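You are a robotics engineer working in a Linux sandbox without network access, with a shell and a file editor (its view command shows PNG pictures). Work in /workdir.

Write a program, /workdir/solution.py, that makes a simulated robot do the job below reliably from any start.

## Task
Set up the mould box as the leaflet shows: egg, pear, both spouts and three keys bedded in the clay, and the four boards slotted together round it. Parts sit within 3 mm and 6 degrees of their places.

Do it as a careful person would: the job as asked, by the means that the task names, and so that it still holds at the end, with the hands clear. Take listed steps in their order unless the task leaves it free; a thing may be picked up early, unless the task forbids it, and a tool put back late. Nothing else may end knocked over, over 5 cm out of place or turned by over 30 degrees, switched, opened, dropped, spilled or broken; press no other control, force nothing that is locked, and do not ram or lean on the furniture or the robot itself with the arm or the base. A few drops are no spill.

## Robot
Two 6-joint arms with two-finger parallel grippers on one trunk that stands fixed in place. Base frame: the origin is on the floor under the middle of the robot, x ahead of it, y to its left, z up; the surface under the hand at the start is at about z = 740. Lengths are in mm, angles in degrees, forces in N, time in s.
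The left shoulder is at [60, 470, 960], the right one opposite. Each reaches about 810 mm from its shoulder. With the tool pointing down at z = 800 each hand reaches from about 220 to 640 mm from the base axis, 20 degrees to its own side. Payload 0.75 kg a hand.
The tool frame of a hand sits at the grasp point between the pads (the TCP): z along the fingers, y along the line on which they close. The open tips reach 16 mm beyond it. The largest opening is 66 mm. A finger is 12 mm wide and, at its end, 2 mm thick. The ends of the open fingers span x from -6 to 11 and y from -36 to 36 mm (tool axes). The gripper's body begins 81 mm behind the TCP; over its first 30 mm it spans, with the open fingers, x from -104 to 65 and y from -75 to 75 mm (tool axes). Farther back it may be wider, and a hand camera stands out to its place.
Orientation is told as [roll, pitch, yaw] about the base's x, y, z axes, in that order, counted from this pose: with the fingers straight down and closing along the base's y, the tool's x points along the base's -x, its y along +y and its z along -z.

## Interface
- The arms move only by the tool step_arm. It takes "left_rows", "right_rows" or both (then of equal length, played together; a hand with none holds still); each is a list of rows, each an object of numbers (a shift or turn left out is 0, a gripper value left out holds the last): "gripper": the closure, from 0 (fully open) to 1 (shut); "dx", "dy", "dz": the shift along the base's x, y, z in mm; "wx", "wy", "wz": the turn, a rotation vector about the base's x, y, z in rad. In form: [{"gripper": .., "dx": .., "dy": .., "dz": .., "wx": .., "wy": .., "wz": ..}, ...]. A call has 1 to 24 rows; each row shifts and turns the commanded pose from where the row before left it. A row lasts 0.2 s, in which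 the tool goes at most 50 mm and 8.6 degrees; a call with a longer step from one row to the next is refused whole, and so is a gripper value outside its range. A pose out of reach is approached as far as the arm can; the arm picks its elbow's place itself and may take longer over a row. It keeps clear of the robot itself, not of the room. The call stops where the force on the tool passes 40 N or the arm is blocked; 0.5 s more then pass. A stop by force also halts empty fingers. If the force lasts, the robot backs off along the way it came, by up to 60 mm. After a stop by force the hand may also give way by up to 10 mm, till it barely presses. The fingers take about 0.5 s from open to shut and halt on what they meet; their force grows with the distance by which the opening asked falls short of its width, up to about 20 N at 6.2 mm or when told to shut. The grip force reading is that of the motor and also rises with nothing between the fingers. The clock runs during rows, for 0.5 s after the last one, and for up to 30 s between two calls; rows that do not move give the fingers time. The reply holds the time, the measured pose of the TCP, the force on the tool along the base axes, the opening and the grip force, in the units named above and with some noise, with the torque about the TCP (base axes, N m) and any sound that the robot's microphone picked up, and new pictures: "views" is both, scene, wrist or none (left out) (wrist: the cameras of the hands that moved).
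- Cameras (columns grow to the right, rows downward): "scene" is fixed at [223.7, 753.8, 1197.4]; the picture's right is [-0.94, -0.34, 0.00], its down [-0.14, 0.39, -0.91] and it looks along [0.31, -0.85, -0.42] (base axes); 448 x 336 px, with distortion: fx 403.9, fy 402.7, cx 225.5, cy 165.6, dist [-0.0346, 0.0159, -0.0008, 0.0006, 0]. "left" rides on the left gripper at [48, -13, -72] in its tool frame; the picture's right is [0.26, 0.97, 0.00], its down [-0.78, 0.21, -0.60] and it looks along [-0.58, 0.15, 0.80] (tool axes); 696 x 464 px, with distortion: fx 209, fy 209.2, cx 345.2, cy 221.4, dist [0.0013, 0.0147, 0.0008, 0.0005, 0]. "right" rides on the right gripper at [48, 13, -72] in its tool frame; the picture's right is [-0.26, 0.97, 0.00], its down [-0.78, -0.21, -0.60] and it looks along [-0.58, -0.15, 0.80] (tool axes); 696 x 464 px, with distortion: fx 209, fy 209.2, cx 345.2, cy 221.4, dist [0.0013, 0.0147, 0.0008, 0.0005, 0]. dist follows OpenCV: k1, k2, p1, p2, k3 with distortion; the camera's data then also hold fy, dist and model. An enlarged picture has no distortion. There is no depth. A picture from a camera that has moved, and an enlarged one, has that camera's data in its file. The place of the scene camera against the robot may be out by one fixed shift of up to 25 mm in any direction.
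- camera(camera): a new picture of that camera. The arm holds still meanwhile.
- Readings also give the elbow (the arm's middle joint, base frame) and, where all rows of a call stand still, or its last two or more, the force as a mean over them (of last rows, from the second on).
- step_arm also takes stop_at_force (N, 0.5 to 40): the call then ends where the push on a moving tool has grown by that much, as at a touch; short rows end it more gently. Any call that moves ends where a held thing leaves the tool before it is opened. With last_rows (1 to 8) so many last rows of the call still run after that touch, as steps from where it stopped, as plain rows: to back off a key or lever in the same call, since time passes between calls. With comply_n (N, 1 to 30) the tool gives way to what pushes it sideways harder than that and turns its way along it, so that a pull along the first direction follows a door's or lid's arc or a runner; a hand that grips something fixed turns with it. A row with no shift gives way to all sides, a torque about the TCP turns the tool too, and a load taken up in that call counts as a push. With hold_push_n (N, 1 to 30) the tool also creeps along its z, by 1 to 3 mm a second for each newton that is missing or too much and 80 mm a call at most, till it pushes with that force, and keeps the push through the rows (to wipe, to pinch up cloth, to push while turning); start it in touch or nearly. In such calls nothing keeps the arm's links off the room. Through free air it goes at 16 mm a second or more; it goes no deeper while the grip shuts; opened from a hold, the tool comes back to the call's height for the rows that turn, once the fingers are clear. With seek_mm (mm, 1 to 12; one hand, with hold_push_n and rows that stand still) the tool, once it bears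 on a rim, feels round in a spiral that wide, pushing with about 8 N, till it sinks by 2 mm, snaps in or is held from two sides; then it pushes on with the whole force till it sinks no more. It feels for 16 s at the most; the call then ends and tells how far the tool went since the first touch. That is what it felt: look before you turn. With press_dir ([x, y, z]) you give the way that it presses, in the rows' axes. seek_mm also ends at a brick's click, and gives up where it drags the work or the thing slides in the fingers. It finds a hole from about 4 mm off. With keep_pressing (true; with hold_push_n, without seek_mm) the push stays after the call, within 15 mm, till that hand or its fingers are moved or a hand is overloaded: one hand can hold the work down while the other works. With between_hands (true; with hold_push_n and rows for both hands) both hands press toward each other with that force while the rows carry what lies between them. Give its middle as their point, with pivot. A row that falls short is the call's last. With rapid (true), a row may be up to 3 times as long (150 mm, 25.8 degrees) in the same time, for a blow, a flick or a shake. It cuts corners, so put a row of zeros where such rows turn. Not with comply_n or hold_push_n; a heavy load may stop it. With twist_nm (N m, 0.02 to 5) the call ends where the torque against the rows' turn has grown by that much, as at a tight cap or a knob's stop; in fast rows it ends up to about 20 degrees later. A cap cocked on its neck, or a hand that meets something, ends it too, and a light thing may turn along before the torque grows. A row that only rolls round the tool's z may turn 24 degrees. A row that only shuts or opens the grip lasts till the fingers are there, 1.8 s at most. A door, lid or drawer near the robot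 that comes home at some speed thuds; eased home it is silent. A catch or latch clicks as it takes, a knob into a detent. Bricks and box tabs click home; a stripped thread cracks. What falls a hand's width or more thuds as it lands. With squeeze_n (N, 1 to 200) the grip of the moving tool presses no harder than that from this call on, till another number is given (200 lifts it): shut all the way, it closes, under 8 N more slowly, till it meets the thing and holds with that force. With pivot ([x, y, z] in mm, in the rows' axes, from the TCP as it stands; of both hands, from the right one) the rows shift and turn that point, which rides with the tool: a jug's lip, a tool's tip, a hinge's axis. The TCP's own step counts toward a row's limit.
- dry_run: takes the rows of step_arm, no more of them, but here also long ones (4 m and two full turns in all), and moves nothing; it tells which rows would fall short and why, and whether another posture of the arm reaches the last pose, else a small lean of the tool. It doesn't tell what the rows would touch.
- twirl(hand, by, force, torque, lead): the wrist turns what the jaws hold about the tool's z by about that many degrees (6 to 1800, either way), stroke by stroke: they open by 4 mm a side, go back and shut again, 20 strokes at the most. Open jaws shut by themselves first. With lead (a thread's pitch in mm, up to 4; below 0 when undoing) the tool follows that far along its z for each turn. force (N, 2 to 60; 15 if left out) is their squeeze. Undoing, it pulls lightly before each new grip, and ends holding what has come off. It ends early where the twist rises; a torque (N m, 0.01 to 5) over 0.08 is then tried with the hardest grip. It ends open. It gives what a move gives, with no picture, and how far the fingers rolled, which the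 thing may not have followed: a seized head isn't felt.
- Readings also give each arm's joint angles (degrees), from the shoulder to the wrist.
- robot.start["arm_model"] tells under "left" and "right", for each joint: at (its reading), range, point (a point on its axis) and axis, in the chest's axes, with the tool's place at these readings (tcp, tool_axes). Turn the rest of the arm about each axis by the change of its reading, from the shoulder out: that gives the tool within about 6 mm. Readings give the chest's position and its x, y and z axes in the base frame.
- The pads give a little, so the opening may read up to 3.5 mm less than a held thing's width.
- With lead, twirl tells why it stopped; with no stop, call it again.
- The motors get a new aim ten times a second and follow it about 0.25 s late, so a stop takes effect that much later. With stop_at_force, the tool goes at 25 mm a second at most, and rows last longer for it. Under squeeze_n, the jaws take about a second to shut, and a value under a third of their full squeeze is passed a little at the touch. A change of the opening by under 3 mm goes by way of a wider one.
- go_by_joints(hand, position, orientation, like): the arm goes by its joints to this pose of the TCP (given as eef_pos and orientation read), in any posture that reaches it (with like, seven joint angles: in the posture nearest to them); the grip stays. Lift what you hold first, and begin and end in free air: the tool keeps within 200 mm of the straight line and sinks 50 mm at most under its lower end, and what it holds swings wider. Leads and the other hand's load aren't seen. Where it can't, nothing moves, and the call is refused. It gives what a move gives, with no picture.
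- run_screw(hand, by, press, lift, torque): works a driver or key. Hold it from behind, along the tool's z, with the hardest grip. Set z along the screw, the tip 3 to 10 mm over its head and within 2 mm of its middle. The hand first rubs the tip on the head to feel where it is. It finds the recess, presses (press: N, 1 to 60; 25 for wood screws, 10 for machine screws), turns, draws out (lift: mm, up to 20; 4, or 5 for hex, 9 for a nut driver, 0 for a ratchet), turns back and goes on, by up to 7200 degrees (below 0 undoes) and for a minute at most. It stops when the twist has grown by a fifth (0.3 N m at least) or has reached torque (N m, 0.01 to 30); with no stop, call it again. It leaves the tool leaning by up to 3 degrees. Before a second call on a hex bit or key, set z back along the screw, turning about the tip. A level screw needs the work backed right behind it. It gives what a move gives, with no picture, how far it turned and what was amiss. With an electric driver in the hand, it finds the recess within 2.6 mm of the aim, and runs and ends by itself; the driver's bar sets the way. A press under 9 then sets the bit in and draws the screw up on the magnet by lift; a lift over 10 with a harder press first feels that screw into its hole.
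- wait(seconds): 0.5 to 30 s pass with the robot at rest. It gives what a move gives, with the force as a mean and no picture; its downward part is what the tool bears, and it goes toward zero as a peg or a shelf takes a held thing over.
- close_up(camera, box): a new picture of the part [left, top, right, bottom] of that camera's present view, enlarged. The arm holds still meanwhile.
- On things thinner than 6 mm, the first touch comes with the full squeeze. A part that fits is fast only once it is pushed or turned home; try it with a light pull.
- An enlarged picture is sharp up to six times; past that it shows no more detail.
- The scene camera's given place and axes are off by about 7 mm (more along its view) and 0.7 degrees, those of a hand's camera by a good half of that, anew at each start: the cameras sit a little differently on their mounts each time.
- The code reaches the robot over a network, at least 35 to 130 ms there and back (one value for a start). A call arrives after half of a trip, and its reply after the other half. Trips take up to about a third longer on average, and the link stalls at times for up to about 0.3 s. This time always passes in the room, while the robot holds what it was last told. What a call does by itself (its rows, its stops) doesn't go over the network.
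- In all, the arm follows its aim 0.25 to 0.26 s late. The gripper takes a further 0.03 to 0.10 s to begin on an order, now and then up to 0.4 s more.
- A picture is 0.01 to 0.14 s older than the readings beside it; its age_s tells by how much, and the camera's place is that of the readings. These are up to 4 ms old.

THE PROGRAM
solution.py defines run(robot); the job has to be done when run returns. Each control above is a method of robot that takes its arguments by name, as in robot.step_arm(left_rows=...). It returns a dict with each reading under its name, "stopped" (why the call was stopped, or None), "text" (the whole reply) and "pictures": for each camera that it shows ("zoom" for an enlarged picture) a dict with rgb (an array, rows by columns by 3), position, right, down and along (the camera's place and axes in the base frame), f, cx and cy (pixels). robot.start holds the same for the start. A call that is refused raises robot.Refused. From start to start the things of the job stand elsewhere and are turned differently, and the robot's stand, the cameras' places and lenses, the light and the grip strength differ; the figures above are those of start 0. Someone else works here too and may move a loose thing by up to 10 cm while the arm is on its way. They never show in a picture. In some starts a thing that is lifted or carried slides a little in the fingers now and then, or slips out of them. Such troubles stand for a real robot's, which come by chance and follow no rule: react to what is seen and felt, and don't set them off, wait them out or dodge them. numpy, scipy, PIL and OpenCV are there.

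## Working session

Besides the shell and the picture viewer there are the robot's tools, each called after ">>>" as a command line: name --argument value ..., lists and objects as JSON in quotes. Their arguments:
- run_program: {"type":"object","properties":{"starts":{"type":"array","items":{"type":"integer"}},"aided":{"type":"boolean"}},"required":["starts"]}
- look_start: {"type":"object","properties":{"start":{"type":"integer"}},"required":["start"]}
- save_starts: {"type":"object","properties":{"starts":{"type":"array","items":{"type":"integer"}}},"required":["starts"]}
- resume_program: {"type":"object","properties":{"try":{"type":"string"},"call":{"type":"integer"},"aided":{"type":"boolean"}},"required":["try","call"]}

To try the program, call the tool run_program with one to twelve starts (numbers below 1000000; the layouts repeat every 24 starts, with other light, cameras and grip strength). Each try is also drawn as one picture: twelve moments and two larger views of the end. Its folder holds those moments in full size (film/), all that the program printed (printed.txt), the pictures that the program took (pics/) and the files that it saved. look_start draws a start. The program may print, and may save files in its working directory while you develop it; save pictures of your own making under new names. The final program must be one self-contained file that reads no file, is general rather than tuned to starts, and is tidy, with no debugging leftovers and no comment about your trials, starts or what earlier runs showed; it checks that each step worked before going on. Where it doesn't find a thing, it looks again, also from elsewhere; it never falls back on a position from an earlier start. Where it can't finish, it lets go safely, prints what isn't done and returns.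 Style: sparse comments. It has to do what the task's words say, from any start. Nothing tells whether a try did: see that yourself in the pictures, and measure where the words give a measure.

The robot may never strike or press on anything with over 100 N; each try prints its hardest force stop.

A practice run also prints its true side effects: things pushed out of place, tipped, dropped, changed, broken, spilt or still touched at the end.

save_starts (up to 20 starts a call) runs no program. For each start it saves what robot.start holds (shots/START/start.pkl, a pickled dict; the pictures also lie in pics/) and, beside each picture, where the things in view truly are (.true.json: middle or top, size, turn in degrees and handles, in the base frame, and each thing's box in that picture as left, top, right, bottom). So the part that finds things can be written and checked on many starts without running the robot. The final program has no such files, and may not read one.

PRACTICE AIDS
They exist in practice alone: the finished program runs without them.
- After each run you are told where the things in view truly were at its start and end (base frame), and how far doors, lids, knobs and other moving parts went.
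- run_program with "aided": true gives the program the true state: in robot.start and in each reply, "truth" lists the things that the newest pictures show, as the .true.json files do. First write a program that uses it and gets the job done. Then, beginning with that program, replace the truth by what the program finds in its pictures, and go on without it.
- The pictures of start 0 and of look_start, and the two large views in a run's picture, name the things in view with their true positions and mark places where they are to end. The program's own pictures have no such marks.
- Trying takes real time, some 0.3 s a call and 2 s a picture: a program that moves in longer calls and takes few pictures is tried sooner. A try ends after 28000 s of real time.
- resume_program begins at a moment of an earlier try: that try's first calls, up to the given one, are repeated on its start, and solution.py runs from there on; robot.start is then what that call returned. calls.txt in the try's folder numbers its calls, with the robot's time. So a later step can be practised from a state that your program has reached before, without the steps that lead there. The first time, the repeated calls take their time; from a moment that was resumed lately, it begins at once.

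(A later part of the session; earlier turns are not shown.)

>>> run_program --starts '[25,26,30,37]'

```text
start 25: the program crashed; ended at 7 s after 8 calls; force stops 0; side effects: none; picture: runs/024_start25/film.png
truly, at the start (base frame, mm): mould board middle [552.0, -1.0, 763.0], turned 10.0 degrees; clay egg middle [383.0, -418.0, 759.0], turned -84.0 degrees; pouring spout middle [473.0, -239.0, 774.0], turned -98.0 degrees; clay pear middle [332.0, -150.0, 757.0], turned -146.0 degrees; pouring spout middle [457.0, -348.0, 774.0], turned -98.0 degrees; mould key middle [523.0, -458.0, 753.0], turned 113.0 degrees; mould key middle [552.0, -399.0, 753.0], turned 125.0 degrees; mould key middle [670.0, -228.0, 753.0], turned 128.0 degrees; long board middle [313.0, 254.0, 788.0], turned -98.0 degrees; short board middle [359.0, 248.0, 788.0], turned -98.0 degrees; long board middle [404.0, 242.0, 788.0], turned -98.0 degrees; short board middle [450.0, 235.0, 788.0], turned -98.0 degrees; model rest middle [456.0, -262.0, 755.0], turned -98.0 degrees; key block middle [555.0, -235.0, 748.0], turned -90.0 degrees; board rack middle [381.0, 245.0, 754.0], turned -98.0 degrees
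truly, at the end (base frame, mm): mould board middle [552.0, -1.0, 763.0], turned 10.0 degrees; clay egg middle [383.0, -418.0, 759.0], turned -84.0 degrees; pouring spout middle [473.0, -239.0, 774.0], turned -98.0 degrees; clay pear middle [332.0, -150.0, 757.0], turned -146.0 degrees; pouring spout middle [457.0, -348.0, 774.0], turned -98.0 degrees; mould key middle [523.0, -458.0, 753.0], turned 113.0 degrees; mould key middle [552.0, -399.0, 753.0], turned 125.0 degrees; mould key middle [670.0, -228.0, 753.0], turned 128.0 degrees; long board middle [313.0, 254.0, 788.0], turned -98.0 degrees; short board middle [359.0, 248.0, 788.0], turned -98.0 degrees; long board middle [404.0, 242.0, 788.0], turned -98.0 degrees; short board middle [450.0, 235.0, 788.0], turned -98.0 degrees; board rack middle [381.0, 245.0, 754.0], turned -98.0 degrees; model rest middle [456.0, -262.0, 755.0], turned -98.0 degrees; key block middle [555.0, -235.0, 748.0], turned -90.0 degrees
8 6.4 4 cpu 1
Traceback (most recent call last):
  File "solution.py", line 2050, in run
    job.take_stock(job.calibrate())
                   ~~~~~~~~~~~~~^^
  File "solution.py", line 1223, in calibrate
    return views + self.study_mould()
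                   ~~~~~~~~~~~~~~~~^^
  File "solution.py", line 1944, in g
    r = f(self, *a, **k); after(self, r, *a, **k); return r
  File "solution.py", line 1241, in study_mould
    + 5 * (novelty < 0.3)).argmin()
                           ~~~~~~^^
ValueError: attempt to get argmin of an empty sequence

start 26: the program ran to its end; ended at 578 s after 300 calls; force stops 0; side effects: none; picture: runs/024_start26/film.png
truly, at the start (base frame, mm): mould board middle [465.0, 6.0, 763.0], turned 12.0 degrees; clay egg middle [687.0, -168.0, 759.0], turned -143.0 degrees; pouring spout middle [461.0, -236.0, 774.0], turned -91.0 degrees; clay pear middle [375.0, -275.0, 757.0], turned -17.0 degrees; pouring spout middle [458.0, -346.0, 774.0], turned -91.0 degrees; mould key middle [667.0, -228.0, 753.0], turned -159.0 degrees; mould key middle [588.0, -257.0, 753.0], turned 42.0 degrees; mould key middle [261.0, -313.0, 753.0], turned -96.0 degrees; long board middle [538.0, 304.0, 788.0], turned -117.0 degrees; short board middle [579.0, 283.0, 788.0], turned -117.0 degrees; long board middle [620.0, 262.0, 788.0], turned -117.0 degrees; short board middle [661.0, 241.0, 788.0], turned -117.0 degrees; model rest middle [447.0, -260.0, 755.0], turned -91.0 degrees; key block middle [538.0, -233.0, 748.0], turned -97.0 degrees; board rack middle [600.0, 273.0, 754.0], turned -117.0 degrees
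truly, at the end (base frame, mm): mould board middle [465.0, 6.0, 763.0], turned 12.0 degrees; clay egg middle [687.0, -168.0, 759.0], turned -143.0 degrees; pouring spout middle [461.0, -236.0, 774.0], turned -91.0 degrees; clay pear middle [375.0, -275.0, 757.0], turned -17.0 degrees; pouring spout middle [458.0, -346.0, 774.0], turned -91.0 degrees; mould key middle [667.0, -228.0, 753.0], turned -159.0 degrees; mould key middle [588.0, -257.0, 753.0], turned 42.0 degrees; mould key middle [261.0, -313.0, 753.0], turned -96.0 degrees; long board middle [538.0, 304.0, 788.0], turned -117.0 degrees; short board middle [579.0, 283.0, 788.0], turned -117.0 degrees; long board middle [620.0, 262.0, 788.0], turned -117.0 degrees; short board middle [661.0, 241.0, 788.0], turned -117.0 degrees; plaster tub middle [870.0, 480.0, 805.0], turned -90.0 degrees; board rack middle [600.0, 273.0, 754.0], turned -117.0 degrees; mould soap tub middle [900.0, 340.0, 773.0], turned -90.0 degrees; model rest middle [447.0, -260.0, 755.0], turned -91.0 degrees
Trying again: no egg was found
Trying again: no egg was found
Trying again: no egg was found
Trying again: no egg was found
Trying again: no egg was found
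gave up: no egg was found
300 578.0 149 cpu 63

start 30: the program crashed; ended at 7 s after 8 calls; force stops 0; side effects: none; picture: runs/024_start30/film.png
truly, at the start (base frame, mm): mould board middle [570.0, 29.0, 763.0], turned 177.0 degrees; clay egg middle [626.0, -271.0, 759.0], turned -96.0 degrees; pouring spout middle [478.0, -216.0, 774.0], turned -87.0 degrees; clay pear middle [355.0, -207.0, 757.0], turned 146.0 degrees; pouring spout middle [483.0, -326.0, 774.0], turned -87.0 degrees; mould key middle [623.0, -181.0, 753.0], turned -171.0 degrees; mould key middle [419.0, -435.0, 753.0], turned -175.0 degrees; mould key middle [388.0, -315.0, 753.0], turned 55.0 degrees; long board middle [474.0, 271.0, 788.0], turned -96.0 degrees; short board middle [520.0, 266.0, 788.0], turned -96.0 degrees; long board middle [566.0, 261.0, 788.0], turned -96.0 degrees; short board middle [611.0, 256.0, 788.0], turned -96.0 degrees; model rest middle [466.0, -242.0, 755.0], turned -87.0 degrees; key block middle [555.0, -235.0, 748.0], turned -90.0 degrees; board rack middle [543.0, 263.0, 754.0], turned -96.0 degrees
truly, at the end (base frame, mm): mould board middle [570.0, 29.0, 763.0], turned 177.0 degrees; clay egg middle [626.0, -271.0, 759.0], turned -96.0 degrees; pouring spout middle [478.0, -216.0, 774.0], turned -87.0 degrees; clay pear middle [355.0, -207.0, 757.0], turned 146.0 degrees; pouring spout middle [483.0, -326.0, 774.0], turned -87.0 degrees; mould key middle [623.0, -181.0, 753.0], turned -171.0 degrees; mould key middle [419.0, -435.0, 753.0], turned -175.0 degrees; mould key middle [388.0, -315.0, 753.0], turned 55.0 degrees; long board middle [474.0, 271.0, 788.0], turned -96.0 degrees; short board middle [520.0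, 266.0, 788.0], turned -96.0 degrees; long board middle [566.0, 261.0, 788.0], turned -96.0 degrees; short board middle [611.0, 256.0, 788.0], turned -96.0 degrees; model rest middle [466.0, -242.0, 755.0], turned -87.0 degrees; board rack middle [543.0, 263.0, 754.0], turned -96.0 degrees; key block middle [555.0, -235.0, 748.0], turned -90.0 degrees
8 6.4 4 cpu 1
Traceback (most recent call last):
  File "solution.py", line 2050, in run
    job.take_stock(job.calibrate())
                   ~~~~~~~~~~~~~^^
  File "solution.py", line 1223, in calibrate
    return views + self.study_mould()
                   ~~~~~~~~~~~~~~~~^^
  File "solution.py", line 1944, in g
    r = f(self, *a, **k); after(self, r, *a, **k); return r
  File "solution.py", line 1241, in study_mould
    + 5 * (novelty < 0.3)).argmin()
                           ~~~~~~^^
ValueError: attempt to get argmin of an empty sequence

start 37: the program ran to its end; ended at 176 s after 95 calls; force stops 0; side effects: none; picture: runs/024_start37/film.png
truly, at the start (base frame, mm): mould board middle [575.0, -58.0, 763.0], turned -92.0 degrees; clay egg middle [554.0, -405.0, 759.0], turned 30.0 degrees; pouring spout middle [424.0, -321.0, 774.0], turned -84.0 degrees; clay pear middle [390.0, -149.0, 757.0], turned 124.0 degrees; pouring spout middle [436.0, -430.0, 774.0], turned -84.0 degrees; mould key middle [383.0, -14.0, 753.0], turned 177.0 degrees; mould key middle [617.0, -304.0, 753.0], turned 49.0 degrees; mould key middle [286.0, -49.0, 753.0], turned 123.0 degrees; long board middle [466.0, 192.0, 788.0], turned -73.0 degrees; short board middle [510.0, 205.0, 788.0], turned -73.0 degrees; long board middle [554.0, 218.0, 788.0], turned -73.0 degrees; short board middle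 [598.0, 232.0, 788.0], turned -73.0 degrees; board rack middle [532.0, 212.0, 754.0], turned -73.0 degrees; model rest middle [413.0, -347.0, 755.0], turned -84.0 degrees; key block middle [556.0, -294.0, 748.0], turned -83.0 degrees
truly, at the end (base frame, mm): mould board middle [575.0, -58.0, 763.0], turned -92.0 degrees; clay egg middle [554.0, -405.0, 759.0], turned 30.0 degrees; pouring spout middle [424.0, -321.0, 774.0], turned -84.0 degrees; clay pear middle [390.0, -149.0, 757.0], turned 124.0 degrees; pouring spout middle [436.0, -430.0, 774.0], turned -84.0 degrees; mould key middle [383.0, -14.0, 753.0], turned 177.0 degrees; mould key middle [617.0, -304.0, 753.0], turned 49.0 degrees; mould key middle [286.0, -49.0, 753.0], turned 123.0 degrees; long board middle [466.0, 192.0, 788.0], turned -73.0 degrees; short board middle [510.0, 205.0, 788.0], turned -73.0 degrees; long board middle [554.0, 218.0, 788.0], turned -73.0 degrees; short board middle [598.0, 232.0, 788.0], turned -73.0 degrees; key block middle [556.0, -294.0, 748.0], turned -83.0 degrees; model rest middle [413.0, -347.0, 755.0], turned -84.0 degrees; board rack middle [532.0, 212.0, 754.0], turned -73.0 degrees; leaflet middle [808.0, -113.0, 873.0], turned -88.0 degrees
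gave up: it would not come right
95 175.4 30 cpu 23
```

```bash
cd /workdir; cat dev/p7_find.py; cat dev/p4_things.py | sed -n 1,200p
```

```text
# -------------------------------------------------------------- finding things

CELL = 4.0
GRID = np.stack(np.meshgrid(np.arange(170, 830, CELL), np.arange(-640, 640, CELL), indexing="ij"), -1)
# Seen from above: material, level, and patches (x from, to, y from, to, weight).
MOULD_PATTERN = [("clay", CLAY_TOP, [(-CLAY_X, CLAY_X, -CLAY_Y, CLAY_Y, 2.0), (-100, 100, -90, 90, -1.6)]),
                 ("slate", SLATE_TOP, [(-110, 110, -100, 100, 0.8), (-75, 75, -70, 70, -0.4)])]


def rack_pattern(slots):
    boards = [(material, 80, [(-80, 80, pose[1, 3] - 9, pose[1, 3] + 9, 2 / (len(slots) + 1) * (1 if kind == own else -0.8))
                              for kind, pose in (RACKED[slot] for slot in slots)])
              for material, own in (("white", "long"), ("wood", "short")) if slots]
    return boards + [("wood", 20, [(-40, 40, -88, 88, 0.7), (-60, 60, -115, 115, -0.6)])]


def from_above(view, material, height):
    """How much each cell at this height looks like the material, and whether the view shows it."""
    points = np.dstack([GRID, np.full(GRID.shape[:2], TABLE + height)])
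    pixels = view.project(points)
    shown = view.inside(pixels) & (norm(points - view.eye) < 2.6 * (view.eye[2] - TABLE))
    shown[shown] = ~hidden(view.eye, points[shown], view.blockers, 1.5)
    return view.likeness(pixels, material) * shown, shown


def match_pattern(views, pattern, count):
    """The flat poses at which the pattern matches best."""
    maps = []
    for material, height, _ in pattern:
        found, shown = np.sum([from_above(view, material, height) for view in views], 0)
        maps.append(np.float32(found / (shown + 0.2)))
    around = np.stack(np.meshgrid(*[np.arange(-38, 39) * CELL] * 2, indexing="ij"), -1)
    matches = []
    for yaw in np.arange(0, 360, 6) * DEG:
        x, y = np.moveaxis(around @ rot(Z * yaw)[:2, :2], -1, 0)
        score = 0
        for found, (_, _, patches) in zip(maps, pattern):
            masks = [((x > a) & (x < b) & (y > c) & (y < d), weight) for a, b, c, d, weight in patches]
            score += cv2.filter2D(found, -1, np.float32(sum(mask * weight / mask.sum() for mask, weight in masks)),
                                  borderType=cv2.BORDER_CONSTANT)
        matches.append((score.max(), yaw, GRID[np.unravel_index(score.argmax(), score.shape)]))
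    chosen = []
    for score, yaw, at in sorted(matches, key=lambda match: -match[0]):
        if score > 0.15 and all(abs(wrap(yaw - other)) > 20 * DEG or norm(at - place) > 40 for other, place in chosen):
            chosen.append((yaw, at))
    return [flat(*at, yaw) for yaw, at in chosen[:count]]


def best_fit(views, shape, guesses, sigma, reach, blockers=(), lift=0.0, enough=2.0):
    best = None
    for guess in guesses:
        fit = Fit(views, shape, guess, sigma, reach, blockers, guess @ frame(lift * Z))
        if best is None or fit.support > best.support:
            best = fit
        if best.support > enough:
            break
    return best


def around(pose, distance):
    return [pose @ frame(distance * step) for step in (0 * X, Y, -Y, X, -X)]


def blobs(view, kind):
    """Patches that have a small part's colour and could have its size, each with how likely it is one."""
    shape = PARTS[kind]
    mask = np.uint8(likeness(view.tones, MATERIALS[shape.material]) > 0.45)
    girth = shape.profile[:, 1].max()
    if view.focal[0] * girth / (view.eye[2] - TABLE) > 20:
        mask = cv2.morphologyEx(cv2.morphologyEx(mask, cv2.MORPH_CLOSE, np.ones((3, 3))), cv2.MORPH_OPEN, np.ones((5, 5)))
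    _, _, stats, middles = cv2.connectedComponentsWithStats(mask)
    ring = np.array([rot(Z * a)[0] for a in np.arange(16) * np.pi / 8]) * (shape.size + 16)
    found = []
    for (*_, width, height, area), middle in zip(stats[1:], middles[1:]):
        point = view.on_level(middle, TABLE + 20)
        p = apply(inv(view.pose), point)
        share = area / (np.pi * (view.focal[0] * girth / p[2])**2 * norm(p) / p[2])
        if (0.2 < share < 2.6 and area > max(12, 0.35 * width * height) and (abs(point[:2] - [490, 0]) < [310, 600]).all()
                and norm(p) < 2.4 * (view.eye[2] - TABLE)):
            outside = view.project(point + ring)
            ground = np.maximum(view.likeness(outside, "table"), view.likeness(outside, "wood")).mean()
            found.append(((0.1 + ground) * np.exp(-np.log(share)**2 / 2), middle))
    return sorted(found, key=lambda blob: -blob[0])


def fit_resting(view, kind, pixel, level, blockers):
    """A small part's pose from where its middle shows, if it rests on this level or, for a spout, on its stand."""
    fits = []
    for height, rise in RESTS[kind] + [(SPOUT_HIGH, 0)] * (kind == "spout" and level == TABLE):
        point, upright = view.on_level(pixel, level + height), rise > 1
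        sigma = [7, 7, 1, 0.01, 0.01, 1e-3] if upright else [7, 7, 1, 1e-3, 0.03, 0.25]
        for toward in [0] if upright else np.arange(10) * np.pi / 5:
            fits.append(Fit([view], PARTS[kind], resting(point, toward, rise), sigma, 8, blockers, frame(point, rot(Z * toward))))
    return max(fits, key=lambda fit: fit.support * min(fit.seen / (3 * PARTS[kind].size), 1))


@functools.cache
def attitudes():
    return np.array([hand_axes(yaw * DEG, lean * DEG, toward * DEG) for yaw in range(-180, 180, 15)
                     for lean in (0, 15, 28, 40) for toward in (range(-90, 91, 30) if lean else [0])])


def viewpoints(arm, point, distance, bodies, slant=0.15):
    """Tool frames from which the hand's camera has the point in clear view, with their costs."""
    sight = unit([-slant, -np.sign(arm.mount[1, 3]) * 0.12 * np.hypot(slant, 1), 1])
    frames = np.tile(np.eye(4), (len(attitudes()), 1, 1))
    frames[:, :3, :3], frames[:, :3, 3] = attitudes(), point - attitudes() @ (arm.mount[:3, 3] + distance * sight)
    cost = strain(arm.hand, frames) + beyond(np.arccos(-attitudes()[:, 2] @ sight), slant - 0.15, 35 * DEG)
    live = np.isfinite(cost) & (frames[:, 0, 3] < 690)
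    frames, cost = frames[live], cost[live]
    clear = clearance(frames, np.r_[HOUSING_POINTS, finger_points(OPEN)], bodies) > 30
    return frames[clear], cost[clear]


# ------------------------------------------------------- the things of the job

SLATE_TOP, BATTEN_TOP, CLAY_TOP = 18.0, 34.0, 46.0
CLAY_X, CLAY_Y = 68.0, 58.0
KEY_HOLES = ((0, 44), (54, -44), (-54, -44))
EGG_BED = ((30, 8), (24.3, 16.2), (18, 19.9), (10, 21), (2.5, 20.3), (-5, 18.9), (-12.5, 15.9), (-19, 10.9), (-24, 5))
PEAR_BED = ((30, 8), (25.3, 17.6), (18.5, 21.7), (10, 21.9), (2, 19.2), (-5.5, 15.2), (-13.5, 11.8), (-21.5, 10.4), (-28, 5.6))


def rectangle(x0, x1, y0, y1):
    return [(x0, y0), (x1, y0), (x1, y1), (x0, y1)]


def block(shape, x, y, z, material, spacing=4.0):
    shape.prism(rectangle(*x, *y), (X, Y, Z), *z, material, spacing)
    shape.piece(corners(x, y, z))


def mould_shape():
    """Origin on the table; the spouts' grooves open toward +y."""
    shape = Faceted()
    block(shape, (-110, 110), (-100, 100), (0, SLATE_TOP), "slate", 7)
    for y in ((68.5, 80.5), (-80.5, -68.5)):
        block(shape, (-50, 50), y, (SLATE_TOP, BATTEN_TOP), "wood")
    plan = [(-CLAY_X, -CLAY_Y), (CLAY_X, -CLAY_Y)] + [(x, CLAY_Y) for x in (CLAY_X, 44, 16, -16, -44, -CLAY_X)]
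    shape.prism(plan, (X, Y, Z), SLATE_TOP, CLAY_TOP, "clay", skip=lambda p: p[2] > 40 and abs(abs(p[0]) - 30) < 1)
    shape.piece(corners((-CLAY_X, CLAY_X), (-CLAY_Y, CLAY_Y), (SLATE_TOP, CLAY_TOP)))
    for x, bed in ((-30, EGG_BED), (30, PEAR_BED)):
        side = [(CLAY_Y, 14), *bed]
        shape.hollow([(x - r, y) for y, r in side] + [(x + r, y) for y, r in side[::-1]], CLAY_TOP, "clay")
    for x, y in KEY_HOLES:
        shape.hollow([(x + 6.1 * np.cos(t), y + 6.1 * np.sin(t)) for t in np.linspace(0, 2 * np.pi, 15)], CLAY_TOP, "clay")
    return shape


MOULD = mould_shape()

# Small parts turn about z, which runs to the blunt end, the spout's wide end or the key's dome.
PARTS = {
    "egg": Turned([(-26, 0), (-26, 4), (-22, 10), (-15.5, 15), (-8, 17.9), (-0.5, 19.5), (7, 20), (14.8, 18.9),
                   (21.2, 15.2), (26.1, 7), (26.1, 0)], "white"),
    "pear": Turned([(-28, 0), (-27.9, 4.7), (-22.5, 9.3), (-14.5, 10.8), (-9, 12.4), (-5, 14.9), (1, 18.3), (9, 21),
                    (17.4, 20.7), (21.1, 19), (24.2, 16.5), (28.1, 7), (28.1, 0)], "green", cuts=(-14.5, -9, -5)),
    "spout": Turned([(-13.6, 0), (-13.6, 7.15), (13.6, 13.15), (13.6, 0)], "yellow"),
    "key": Turned([(-13.1, 0), (-13.1, 4.5), (-11.8, 5.7), (-3.11, 5.7), (-3.1, 9.6), (4, 9.5), (8, 8.2), (11.2, 5.2), (13, 1.8), (13.1, 0)],
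                  "red", cuts=(-3.11,)),
}
THICK, HIGH = 9.0, 80.0
LONG_AT, SHORT_AT, SLOT = 63.25, 73.25, 5.5


def board_shape(half, slot, up, material):
    """Origin in the middle, x along it and z up."""
    shape = Faceted()
    notch = [(SLOT + 1.5, 40), (SLOT, 37), (SLOT, -0.5), (-SLOT, -0.5), (-SLOT, 37), (-SLOT - 1.5, 40)]
    plan = [(-half, -40), (half, -40), (half, 40), *[(s * slot + x, z) for s in (1, -1) for x, z in notch], (-half, 40)]
    shape.prism([(up * x, up * z) for x, z in plan], (X, Z, Y), -THICK / 2, THICK / 2, material)
    for x, z in (((-half, half), (-40, -0.5)), ((SLOT - slot, slot - SLOT), (-0.5, 40)),
                 ((slot + SLOT, half), (-0.5, 40)), ((-half, -slot - SLOT), (-0.5, 40))):
        shape.piece(corners(x, (-THICK / 2, THICK / 2), up * np.array(z)))
    shape.stress = 1.7 * X
    return shape


def solid(x, y, z):
    shape = Faceted()
    shape.piece(corners(x, y, z))
    return shape


def rack_shape():
    shape = solid((-40, 40), (-90, 90), (0, 8)).include(solid((-40, 40), (-84.3, 84.3), (8, 28)), np.eye(4))
    ribs = [pose[1, 3] + side * 10.3 for _, pose in RACKED[::-1] for side in (1, -1)]
    comb = [(y + dy, z) for y in ribs for dy, z in ((5, 8), (5, 28), (-5, 28), (-5, 8))]
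    shape.prism([(-90, 0), (90, 0), (90, 8), *comb, (-90, 8)], (Y, Z, X), -40, 40, "wood")
    shape.rows = [row for row in shape.rows if abs(row[0]) > 39.9 or abs(row[1]) > 84]
    return shape


BOARDS = {"long": board_shape(94, SHORT_AT, 1, "white"), "short": board_shape(84, LONG_AT, -1, "wood")}
RACKED = [(kind, frame((0, y, 48))) for kind, y in (("long", -69), ("short", -23), ("long", 23), ("short", 69))]
RACK = rack_shape()
SHAPES = {"mould": MOULD, "rack": RACK, **PARTS, **BOARDS}
PLATFORM = (solid((-400, 175), (-700, 700), (0, 890)), np.eye(4))

LYING, ACROSS = rot(-X * np.pi / 2), rot(Z * np.pi / 2)
# The leaflet's order, in the mould's frame.
PLACES = [("egg", frame((-30, 3, CLAY_TOP), LYING)), ("pear", frame((30, 1, CLAY_TOP), LYING)),
          *[("spout", frame((x, 44, CLAY_TOP), LYING)) for x in (-30, 30)],
          *[("key", frame((x, y, CLAY_TOP + 4))) for x, y in KEY_HOLES],
          *[("long", frame((0, y, SLATE_TOP + HIGH / 2))) for y in (LONG_AT, -LONG_AT)],
          *[("short", frame((x, 0, SLATE_TOP + HIGH / 2), ACROSS)) for x in (SHORT_AT, -SHORT_AT)]]
# How a thing rests on a flat top: the height of its middle, and its axis' rise.
RESTS = {"egg": [(19, 17 * DEG)], "pear": [(17, 20 * DEG)], "spout": [(9.8, 12 * DEG)],
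         "key": [(13, 90 * DEG), (9.5, 0)], "long": [(40, 90 * DEG)], "short": [(40, 90 * DEG)]}
SPOUT_HIGH = 34.0
SPOUT_STAND = solid((-14, 14), (-14, 14), (0, 29)).include(solid((-50, 50), (-70, 70), (0, 22)), np.eye(4))


def resting(point, toward, rise):
    return frame(point, rot(Z * toward) @ rot(Y * (np.pi / 2 - rise)))


class Thing:
    def __init__(self, kind, pose, slot=None):
        self.kind, self.pose, self.slot = kind, pose, slot
        self.place = self.seated = None

    @property
    def shape(self):
        return SHAPES[self.kind]

    @property
    def body(self):
        return self.shape, self.pose


# ----------------------------------------------------------------- the gripper

OPEN, TIP, PAD_X = 66.0, 16.0, 2.8
# A finger's sections: z, x from and to, and its inner and outer y beyond half the opening.
FINGER = np.array([(TIP, -2.3, 7.9, 0, 1.5), (-14.6, -13.2, 13.7, 3, 15.5), (-40, -29, 28, 3, 28), (-68, -29, 28, 3, 28)])
HOUSING = (((-25, 25), (-75, 75), (-92, -68)), ((-116, -60), (-30, 30), (-130, -88)),
           ((40, 65), (-34, 34), (-84, -62)), ((-45, 45), (-45, 45), (-200, -92)))
LENS = np.array([48.0, 0, -72])


def finger_section(z, gap, side):
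    x0, x1, inner, outer = (np.interp(-z, -FINGER[:, 0], column) for column in FINGER.T[1:])
    return corners((x0, x1), side * (0.51 * gap + np.array([inner, outer])), [z])


@functools.cache
def fingers(gap):
    """The fingers as a camera sees them; only their ends' edges are known well."""
    shape = Faceted()
    for side in (-1, 1):
        sections = [finger_section(z, gap, side) for z in FINGER[:, 0]]
        shape.convex(np.concatenate(sections[:2]), "black", 1.9)
        shape.piece(np.concatenate(sections[1:]))
    shape.rows = [row for row in shape.rows if row[2] > FINGER[1, 0] + 0.1]
    return shape


def with_margin(points, margin):
    return np.c_[points, np.broadcast_to(margin, len(points))]


@functools.cache
def finger_points(gap):
    sections = [finger_section(z, gap, side) for z in (16, 11, 5, -2, -10, -20, -30, -42) for side in (-1, 1)]
    points = np.concatenate([np.r_[s, (s[:2] + s[2:]) / 2] for s in sections])
    return with_margin(points, 0.06 * (TIP - points[:, 2]))


def housing_points():
    points = []
    for box in HOUSING:
        grid = corners(*(np.linspace(a, b, int(np.ceil((b - a) / 24)) + 1) for a, b in box))
        points.append(grid[(np.isclose(grid, [a for a, _ in box]) | np.isclose(grid, [b for _, b in box])).sum(1) >= 2])
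    return with_margin(np.concatenate(points), 8.0)


HOUSING_POINTS = housing_points()
FOREARM_SHAPE = solid((-40, 40), (-40, 40), (-30, FOREARM + 30))
HOUSING_SHAPE = functools.reduce(lambda shape, box: shape.include(solid(*box), np.eye(4)), HOUSING, Faceted())
```

```bash
cd /workdir; for s in 25 30; do cat runs/024_start$s/log.txt | cut -c1-200; done; echo; grep -E "plan|deliv|lower|set |TROUBLE|slid|checkp|draw|rack|watch|calib|mould" runs/024_start37/log.txt | sed 's/array//g; s/np.float64//g' | cut -c1-250; ls -la --time-style=full-iso runs/024*/log.txt
```

```text
  3     4 mount left [ 50.7 -14.4 -70.  -31.  -24.1  72.1]
  7     6 mount right [ 46.    8.5 -69.1 -25.3 -33.3 100.7]
  3     4 mount left [ 48.6 -13.3 -72.9 -31.1 -23.8  72.4]
  7     6 mount right [ 50.4  10.3 -73.7 -25.6 -33.2 100.7]

 11    15 mould left 0.97 2058.71 [-17.3  21.7   9.2  -3.8  -1.6 -91.6]
 13    18 mould left 0.85 2354.99 [-4.2  1.4 -4.1 -0.4  1.5  0.9]
 15    21 mould left 0.99 2066.44 [ 0.5  0.2 -0.3 -0.  -0.6 -0.2]
 17    24 mould left 0.90 2340.08 [-0.6 -0.5 -0.9 -0.3 -0.   0. ]
 19    27 mould left 0.97 2234.01 [-0.1 -0.1  0.4 -0.   0.   0.1]
 22    38 mould right 0.98 2053.29 [14.  -6.1 -2.1  1.7 -1.  -1.3]
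 24    42 mould right 0.97 2197.59 [-0.5 -1.2  0.  -0.1 -0.   0.6]
 26    45 mould right 0.99 2037.81 [-3.1  0.2  1.4  0.8  0.5  0.2]
 28    47 mould right 1.00 2023.04 [-0.4  0.3 -0.2  0.2  0.4  0.1]
 30    50 mould right 0.97 2294.99 [ 0.1  0.4  0.2 -0.3 -0.1  0.2]
 30    50 calibrated [570.1 -56.8 740.   -0.   -0.  -92.6] (([-1.5,  0. ,  0.2,  4.1,  0.3, -1.5]), ([ 0.3,  0.4, -0. ,  0.1, -0.5, -0. ])) (([-1. , -0.2,  0.1,  2.9,  1.5, -1.5]), ([-0. ,  0.1,  0.8, -0.1, -0.5, -0. ]))
 52   101 rack 0.88 2461.46 [528.9 213.3 740.3   0.   -0.2 -73.6]
 52   101 checkpoint a
 52   101 draw mould 0 0.00 0 51.82
 52   101 draw mould 38 0.00 4 21.47
 52   101 draw mould 38 -20.00 6 21.47
 52   101 draw mould 38 20.00 6 21.47
 52   101 draw mould 80 0.00 17 21.47
 52   101 draw mould 80 -20.00 15 21.47
 52   101 draw mould 80 20.00 15 21.47
 52   101 draw mould 120 0.00 20 21.47
 52   101 draw mould 120 -20.00 52 21.47
 52   101 draw mould 120 20.00 22 21.47
 55   115 mould right 0.94 1160.27 [ 0.5  0.3  0.8 -0.2 -0.1  0.2]
 59   123 slide right at [500.4 -60.1 790. ] lean 20 to 86 camx 87 to [462.4 -58.4 790. ] gap 8.40
 62   128 slid (([ 7. , -2.1,  4.5]), ([6.6, 2.7, 0.6])) (([-1.7,  1.6, -4. ]), ([ 5.9,  3.9, -2.2])) (([-1.4,  1. , -1.6]), ([ 4.7,  5.2, -2.2])) gap 7.80
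 67   133 mould right 0.16 1226.07 [-4.7 -1.   4.8 -0.4 -1.7  0. ]
 67   133 mould right 0.89 1042.11 [ 0.6 40.2  0.8  0.5 -0.1 -0.2]
 67   133 mould right 0.89 1042.13 [ 0.6 40.2  0.8  0.5 -0.2 -0.2]
 67   133 draw mould 0 0.00 0 51.97
 67   133 draw mould 38 0.00 4 21.64
 67   133 draw mould 38 -20.00 6 21.64
 67   133 draw mould 38 20.00 6 21.64
 67   133 draw mould 80 0.00 17 21.64
 67   133 draw mould 80 -20.00 15 21.64
 67   133 draw mould 80 20.00 15 21.64
 67   133 draw mould 120 0.00 20 21.64
 67   133 draw mould 120 -20.00 52 21.64
 67   133 draw mould 120 20.00 22 21.64
 69   137 mould right 0.95 1148.76 [ 0.2 -0.2  0.9 -0.2 -0.1  0.1]
 73   144 slide right at [500.4 -58.1 790. ] lean 21 to 86 camx 87 to [462.4 -56.4 790. ] gap 8.70
 76   149 slid (([ 5.8, -0.8,  4.3]), ([5.1, 3.9, 0.1])) (([-2.7,  1. , -3.2]), ([ 5. ,  3.9, -2. ])) (([-1.7,  1.6, -2.1]), ([ 5. ,  4. , -2.1])) gap 8.70
 81   154 mould right 0.14 1216.39 [-3.9 -1.8  5.7 -0.3 -1.4  0.2]
 81   154 mould right 0.85 1080.24 [ 1.4 40.   1.6  0.7 -0.  -0.1]
 81   154 mould right 0.86 1073.35 [ 1.4 40.   1.5  0.7 -0.  -0.1]
 81   154 draw mould 0 0.00 0 51.98
 81   154 draw mould 38 0.00 4 21.63
 81   154 draw mould 38 -20.00 6 21.63
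 81   154 draw mould 38 20.00 6 21.63
 81   154 draw mould 80 0.00 17 21.63
 81   154 draw mould 80 -20.00 15 21.63
 81   154 draw mould 80 20.00 15 21.63
 81   154 draw mould 120 0.00 20 21.63
 81   154 draw mould 120 -20.00 52 21.63
 81   154 draw mould 120 20.00 22 21.63
 83   158 mould right 0.96 1171.71 [ 0.1 -0.1  0.8 -0.3 -0.2  0. ]
 87   165 slide right at [501.  -58.4 790. ] lean 21 to 86 camx 87 to [463.  -56.7 790. ] gap 7.80
 90   170 slid (([ 5.3, -1.5,  4.3]), ([6. , 3.8, 0.1])) (([-1.8,  0.2, -2.5]), ([ 4.5,  3.8, -1.8])) (([-1.7,  0.8, -1.6]), ([ 4.7,  4.5, -1.7])) gap 7.80
 95   175 mould right 0.16 1255.56 [-4.7 -1.3  4.7 -0.8 -1.7  0.1]
 95   175 mould right 0.89 1050.70 [ 0.6 40.1  0.9  0.5 -0.2 -0.1]
 95   175 mould right 0.89 1053.52 [ 0.6 40.1  0.9  0.5 -0.1 -0.1]
-rw-r--r-- 1 agent agent  119 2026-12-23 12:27:59.733029569 +0000 runs/024_start25/log.txt
-rw-r--r-- 1 agent agent 5929 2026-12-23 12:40:54.734859796 +0000 runs/024_start26/log.txt
-rw-r--r-- 1 agent agent  119 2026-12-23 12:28:01.038894542 +0000 runs/024_start30/log.txt
-rw-r--r-- 1 agent agent 4734 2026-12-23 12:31:07.656972711 +0000 runs/024_start37/log.txt
```

```bash
cd /workdir; ls runs/024_start37 | head -50 | tr '\n' ' '; ls runs/024_start25/pics runs/024_start26/pics | head -60 | tr '\n' ' '; grep -E "slid" runs/022*/log.txt | sed 's/array//g' | cut -c1-300; cat runs/024_start26/log.txt | cut -c1-160 | head -70; python3 grid.py 2 1 runs/024_start25/pics/*left.png runs/024_start25/pics/*right.png; cat grid.py
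```

```text
calls.txt film film.png kept.pkl lenses.pkl log.txt moves.pkl o011_mould.jpg o013_mould.jpg o015_mould.jpg o017_mould.jpg o019_mould.jpg o022_mould.jpg o024_mould.jpg o026_mould.jpg o028_mould.jpg o030_mould.jpg o037_egg.jpg o039_pear.jpg o040_spout.jpg o042_spout.jpg o044_key.jpg o047_key.jpg o049_key.jpg o052_rack.jpg o055_mould.jpg o067_mould.jpg o069_mould.jpg o081_mould.jpg o083_mould.jpg o095_mould.jpg pics printed.txt solution.py state_a.pkl runs/024_start25/pics: 000_left.json 000_left.png 000_right.json 000_right.png 000_scene.json 000_scene.png 003_zoom.json 003_zoom.png 004_left.json 004_left.png 008_zoom.json 008_zoom.png 009_right.json 009_right.png  runs/024_start26/pics: 000_left.json 000_left.png 000_right.json 000_right.png 000_scene.json 000_scene.png 006_zoom.json 006_zoom.png 007_left.json 007_left.png 009_zoom.json 009_zoom.png 010_right.json 010_right.png 014_left.json 014_left.png 017_left.json 017_left.png 019_left.json 019_left.png 021_left.json 021_left.png 024_left.json 024_left.png 030_right.json 030_right.png 032_right.json 032_right.png 035_right.json 035_right.png 037_right.json 037_right.png 040_right.json 040_right.png 044_left.json 044_left.png 047_right.json 047_right.png 049_zoom.json 049_zoom.png 052_zoom.json 052_zoom.png 053_zoom.json runs/022_start15/log.txt:134   222 slide right at [347.7 -53.3 802.4] lean 15 to -31 camx 1 to [362.3 -52.6 803.7] gap 0.00
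runs/022_start15/log.txt:136   224 slid (([-1.1,  0.5,  0.4]), ([-3.4, -4.4,  1.7])) (([-1.1,  0.6,  0.4]), ([-3.8, -4.2,  1.1])) gap 0.00
runs/022_start15/log.txt:178   290 slide left at [351.6   4.  805. ] lean 15 to -30 camx 89 to [367.7   4.2 804.3] gap 0.00
runs/022_start15/log.txt:180   293 slid (([-2.7, -1.6,  1.7]), ([-4.1,  5.2,  1.3])) (([-2.6, -1.6,  1.7]), ([-2.6,  3. ,  2.7])) gap 0.00
runs/022_start15/log.txt:191   306 slide left at [352.7   2.9 802.2] lean 15 to 1 camx 90 to [367.2   3.1 803.3] gap 0.00
runs/022_start15/log.txt:193   309 slid (([-1.9, -1.8,  0.5]), ([-2.7,  4.8,  1.6])) (([-1.5, -3.7,  0.2]), ([-1.9,  0. ,  1.2])) gap 0.00
runs/022_start15/log.txt:206   326 slide left at [353.8   2.2 804. ] lean 15 to -1 camx 90 to [367.2   2.7 803.3] gap 0.00
runs/022_start15/log.txt:208   329 slid (([-1.4, -1.4,  1.3]), ([-2. ,  3.9,  0.5])) (([-1.4, -1.5,  1.3]), ([-1.7,  2.3,  1.2])) gap 0.00
runs/022_start15/log.txt:221   345 slide left at [354.6   1.5 805.4] lean 15 to -1 camx 90 to [367.4   2.7 803.3] gap 0.00
runs/022_start15/log.txt:223   348 slid (([-0.9, -2.4,  1.9]), ([-3.9,  5.3,  2.1])) (([-0.8, -2.5,  1.9]), ([-1.7,  2.5,  0.7])) gap 0.00
runs/022_start7/log.txt: 56   102 slide right at [ 388.8 -103.3  783.1] lean 1 to 65 camx -90 to [ 268.8 -102.2  783.1] gap 11.80
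runs/022_start7/log.txt: 64   117 slid (([11.6, -2.4,  0.8]), ([11.1,  6.6, -4.4])) (([11.7, -6.2,  1.9]), ([10.4,  4.7, -4.3])) (([11.9, -6.1,  2.6]), ([11.8,  2.4, -1.7])) (([10.6, -5.6,  2.9]), ([13. ,  0.4, -0.7])) (([ 9.7, -4.3,  3.2]), ([10.4, -1.2,  2.9])) (([10.2, -3.7,  3. ]), ([11.8,  0.2,
runs/022_start7/log.txt:153   268 slide right at [421.  -81.2 802.8] lean 0 to 173 camx -90 to [407.1 -80.  803.5] gap 0.00
runs/022_start7/log.txt:155   271 slid (([ 3.1, -1.8,  0. ]), ([ 4.3,  4.4, -1.7])) (([ 2.2, -2.1,  0.3]), ([ 3. ,  2.2, -0.5])) gap 0.00
runs/022_start7/log.txt:191   319 slide right at [ 422.7 -139.9  804.2] lean 0 to 81 camx -90 to [ 406.9 -139.6  803.5] gap 0.00
runs/022_start7/log.txt:193   322 slid (([ 3.1, -1.6,  1.2]), ([ 3.7,  2.3, -0.8])) (([ 2.5, -1.7,  1.3]), ([ 3.8,  2.7, -1.2])) gap 0.00
runs/022_start7/log.txt:478   757 slide right at [429.5 -86.1 803.2] lean 0 to 116 camx 90 to [408.3 -85.8 803.5] gap 0.00
runs/022_start7/log.txt:481   761 slid (([ 0.8,  0.4, -0.8]), ([ 4.7,  3.9, -2.1])) (([ 3.3, -0.2,  1.9]), ([ 5.4,  4. , -0.4])) (([ 2.2, -0.7,  1.9]), ([ 4.6,  4.7, -1.3])) gap 0.00
runs/022_start7/log.txt:493   775 slide right at [420.8 -84.4 805.4] lean 0 to 111 camx 90 to [407.8 -84.8 803.5] gap 0.00
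runs/022_start7/log.txt:495   778 slid (([ 2.8, -1. ,  0.3]), ([ 4.4,  4.7, -0.5])) (([ 1.8, -1.4,  1. ]), ([ 3.2,  1.6, -0.4])) gap 0.00
runs/022_start7/log.txt:507   793 slide right at [ 427.8 -145.8  803.8] lean 0 to 158 camx 90 to [ 406.4 -145.2  803.5] gap 0.00
runs/022_start7/log.txt:510   797 slid (([ 1.4, -0.5,  0.7]), ([ 3.9,  3.4, -1.4])) (([ 2.9, -0.9,  2.4]), ([ 4.6,  3.8, -1.4])) (([ 2.7, -0.8,  2.5]), ([ 4.4,  2.6, -1. ])) gap 0.00
  5     8 mount left [ 50.4 -15.7 -77.8 -31.  -23.9  72.2]
  8    11 mount right [ 49.9  17.4 -75.9 -25.6 -33.1 100.9]
 12    18 mould left 1.00 2144.67 [  -2.8  -42.1   -3.3   -2.5   -2.4 -101.8]
 14    22 mould left 0.98 2223.28 [-0.1 -3.5  2.  -1.1 -0.9  0.2]
 16    24 mould left 0.95 2165.58 [ 0.1  0.5 -0.8  0.2 -0.3  0.1]
 18    26 mould left 0.99 2130.27 [ 0.4 -0.1  0.3 -0.   0.1 -0. ]
 20    30 mould left 0.92 1847.64 [-0.3  0.6 -0.7  0.2 -0.   0.2]
 24    42 mould right 0.97 2120.75 [ 8.4 -1.4 -9.2 -2.2  0.2  3.3]
 26    46 mould right 0.94 2342.06 [ 2.5 -1.8  1.2 -0.2  0.2 -0.7]
 28    48 mould right 0.97 2188.71 [ 1.3  0.7  1.5  0.  -0.1 -0.2]
 30    52 mould right 0.98 2116.00 [-0.2  0.6 -0.5  0.2 -0.1  0.1]
 32    55 mould right 0.89 2263.18 [ 0.1 -0.6 -0.2 -0.2 -0.1 -0.2]
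 32    55 calibrated [463.1  10.3 740.    0.    0.   13.3] (array([ 1.6, -0.7,  0.9, -2.6,  1.7,  0.5]), array([-0.4,  0. ,  0.2, -0.3,  0. ,  0. ])) (array([-0
 39    72 part egg 0.13 151.95 [726.5 304.9 759.2] 52.14 16.86
 41    75 part egg 0.17 153.28 [530.1 277.  758.9] -109.80 16.56
 42    75 part egg 0.14 167.17 [548.6 321.7 758.5] -117.93 17.29
 43    75 part egg 0.20 168.46 [560.7 339.3 758.7] -105.29 16.49
 44    75 part egg 0.19 168.15 [612.2 226.  759.1] -154.95 16.84
 45    75 part egg 0.29 169.48 [602.4 205.7 759.3] 104.85 15.48
 46    75 part egg 0.33 163.01 [596.  192.5 758.6] -156.85 17.15
 48    80 part pear 1.00 180.96 [ 376.6 -271.1  759.2] 72.71 18.67
 49    80 part spout 0.96 117.49 [ 462.3 -230.4  774.9] -0.94 -1.48
 50    80 part spout 0.97 116.63 [ 462.2 -341.8  774.8] -1.98 -2.03
 52    86 part key 0.95 81.75 [ 666.4 -221.5  754.4] 47.22 89.52
 53    86 part key 0.92 74.63 [ 588.  -250.9  752.1] -89.41 89.63
 55    92 part key 0.77 75.38 [ 263.8 -311.6  752.7] 19.24 89.99
 57    96 rack 0.87 2389.63 [ 592.3  278.9  742.2    0.1    0.1 -116.1]
 67   118 part egg 0.15 74.99 [658.8 332.3 759.1] -104.72 16.68
 68   118 part egg 0.03 96.14 [716.5 287.6 759. ] 72.71 16.83
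 70   122 part egg 0.20 117.57 [511.2 246.5 759.2] 11.19 17.11
 71   122 part egg 0.15 70.92 [547.4 339.6 759. ] -105.62 16.76
 73   125 part egg 0.14 153.15 [ 376.2 -316.9  759.1] -0.58 15.59
 80   141 part egg 0.27 154.38 [789.  -76.6 759.6] 104.76 15.77
 88   162 part egg 0.02 169.09 [ 544.  -170.3  759.1] -146.68 16.83
 89   162 part egg 0.99 28.27 [747.1 -81.1 759.2] 94.74 17.15
 90   162 part egg 0.00 162.28 [679.9 -62.2 759. ] 35.87 17.02
 92   168 part egg 0.29 171.50 [498.6 104.5 776.8] -156.50 16.59
 98   180 part egg 0.28 95.76 [533.7  80.5 777. ] 113.78 16.52
100   184 part egg 0.34 76.99 [662.1 324.2 758.7] 171.14 15.95
102   188 part egg 0.00 154.56 [ 248.8 -198.9  759. ] -38.20 16.99
104   192 part egg 0.13 156.91 [ 569.1 -290.3  759. ] 76.84 16.95
106   196 part egg 0.09 158.35 [ 276.9 -317.9  758.9] -176.74 16.84
107   196 part egg 0.01 170.42 [727. 421. 759.] 140.86 17.04
107   196 checkpoint a
107   196 draw mould 0 0.00 0 6.62
107   196 draw mould 38 0.00 4 6.62
107   196 draw mould 38 -20.00 6 6.62
107   196 draw mould 38 20.00 6 6.62
107   196 draw mould 80 0.00 9 6.62
107   196 draw mould 80 -20.00 11 6.62
107   196 draw mould 80 20.00 11 6.62
107   196 draw mould 120 0.00 12 6.62
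107   196 draw mould 120 -20.00 14 6.62
107   196 draw mould 120 20.00 14 6.62
107   196 checkpoint 0
107   196 TROUBLE no egg was found
112   205 part egg 0.28 40.70 [597.6 195.4 759. ] 157.55 17.02
126   226 part egg 0.11 87.46 [662.  338.2 759.1] -5.81 16.99
127   226 part egg 0.27 77.98 [653.8 316.1 759.1] 0.25 16.55
129   229 part egg 0.34 76.68 [599.1 208.9 758.3] 60.61 16.76
137   251 part egg 0.60 45.99 [601.5 216.  758.4] 60.77 16.56
139   256 part egg 0.29 154.08 [793.3 -73.8 758.5] -77.88 18.63
152   286 part egg 0.59 37.19 [667.8 303.8 759. ] 109.71 17.16
154   290 part egg 0.29 141.34 [500.4 102.8 776.3] 32.02 16.77
155   290 part egg 0.69 45.49 [ 680.9 -173.4  759.1] 163.96 17.53
155   290 TROUBLE no egg was found
160   297 part egg 0.00 0.00 [603.  204.6 759. ] 0.00 17.00
174   318 part egg 0.09 79.92 [661.7 337.2 759.2] 170.83 17.26
175   318 part egg 0.31 82.73 [654.5 315.  758.9] -8.89 17.44
177   321 part egg 0.35 91.27 [595.7 202.8 758.8] 49.51 16.31
import cv2,numpy as np,sys
def grid(files,cols,out,scale=1.0,label=True):
    ims=[cv2.imread(f) if isinstance(f,str) else f for f in files]
    if scale!=1: ims=[cv2.resize(i,None,fx=scale,fy=scale,interpolation=cv2.INTER_CUBIC if scale>1 else cv2.INTER_AREA) for i in ims]
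    h=max(i.shape[0] for i in ims); w=max(i.shape[1] for i in ims)
    rows=(len(ims)+cols-1)//cols
    g=np.zeros((rows*h,cols*w,3),np.uint8)
    for k,i in enumerate(ims):
        y,x=(k//cols)*h,(k%cols)*w
        g[y:y+i.shape[0],x:x+i.shape[1]]=i
        if label and isinstance(files[k],str): cv2.putText(g,files[k].split('/')[-1][:-4],(x+3,y+14),0,0.5,(0,255,255),1)
    cv2.imwrite(out,g)
if __name__=='__main__':
    grid(sys.argv[3:],int(sys.argv[1]),'v/a.png',float(sys.argv[2]))
```

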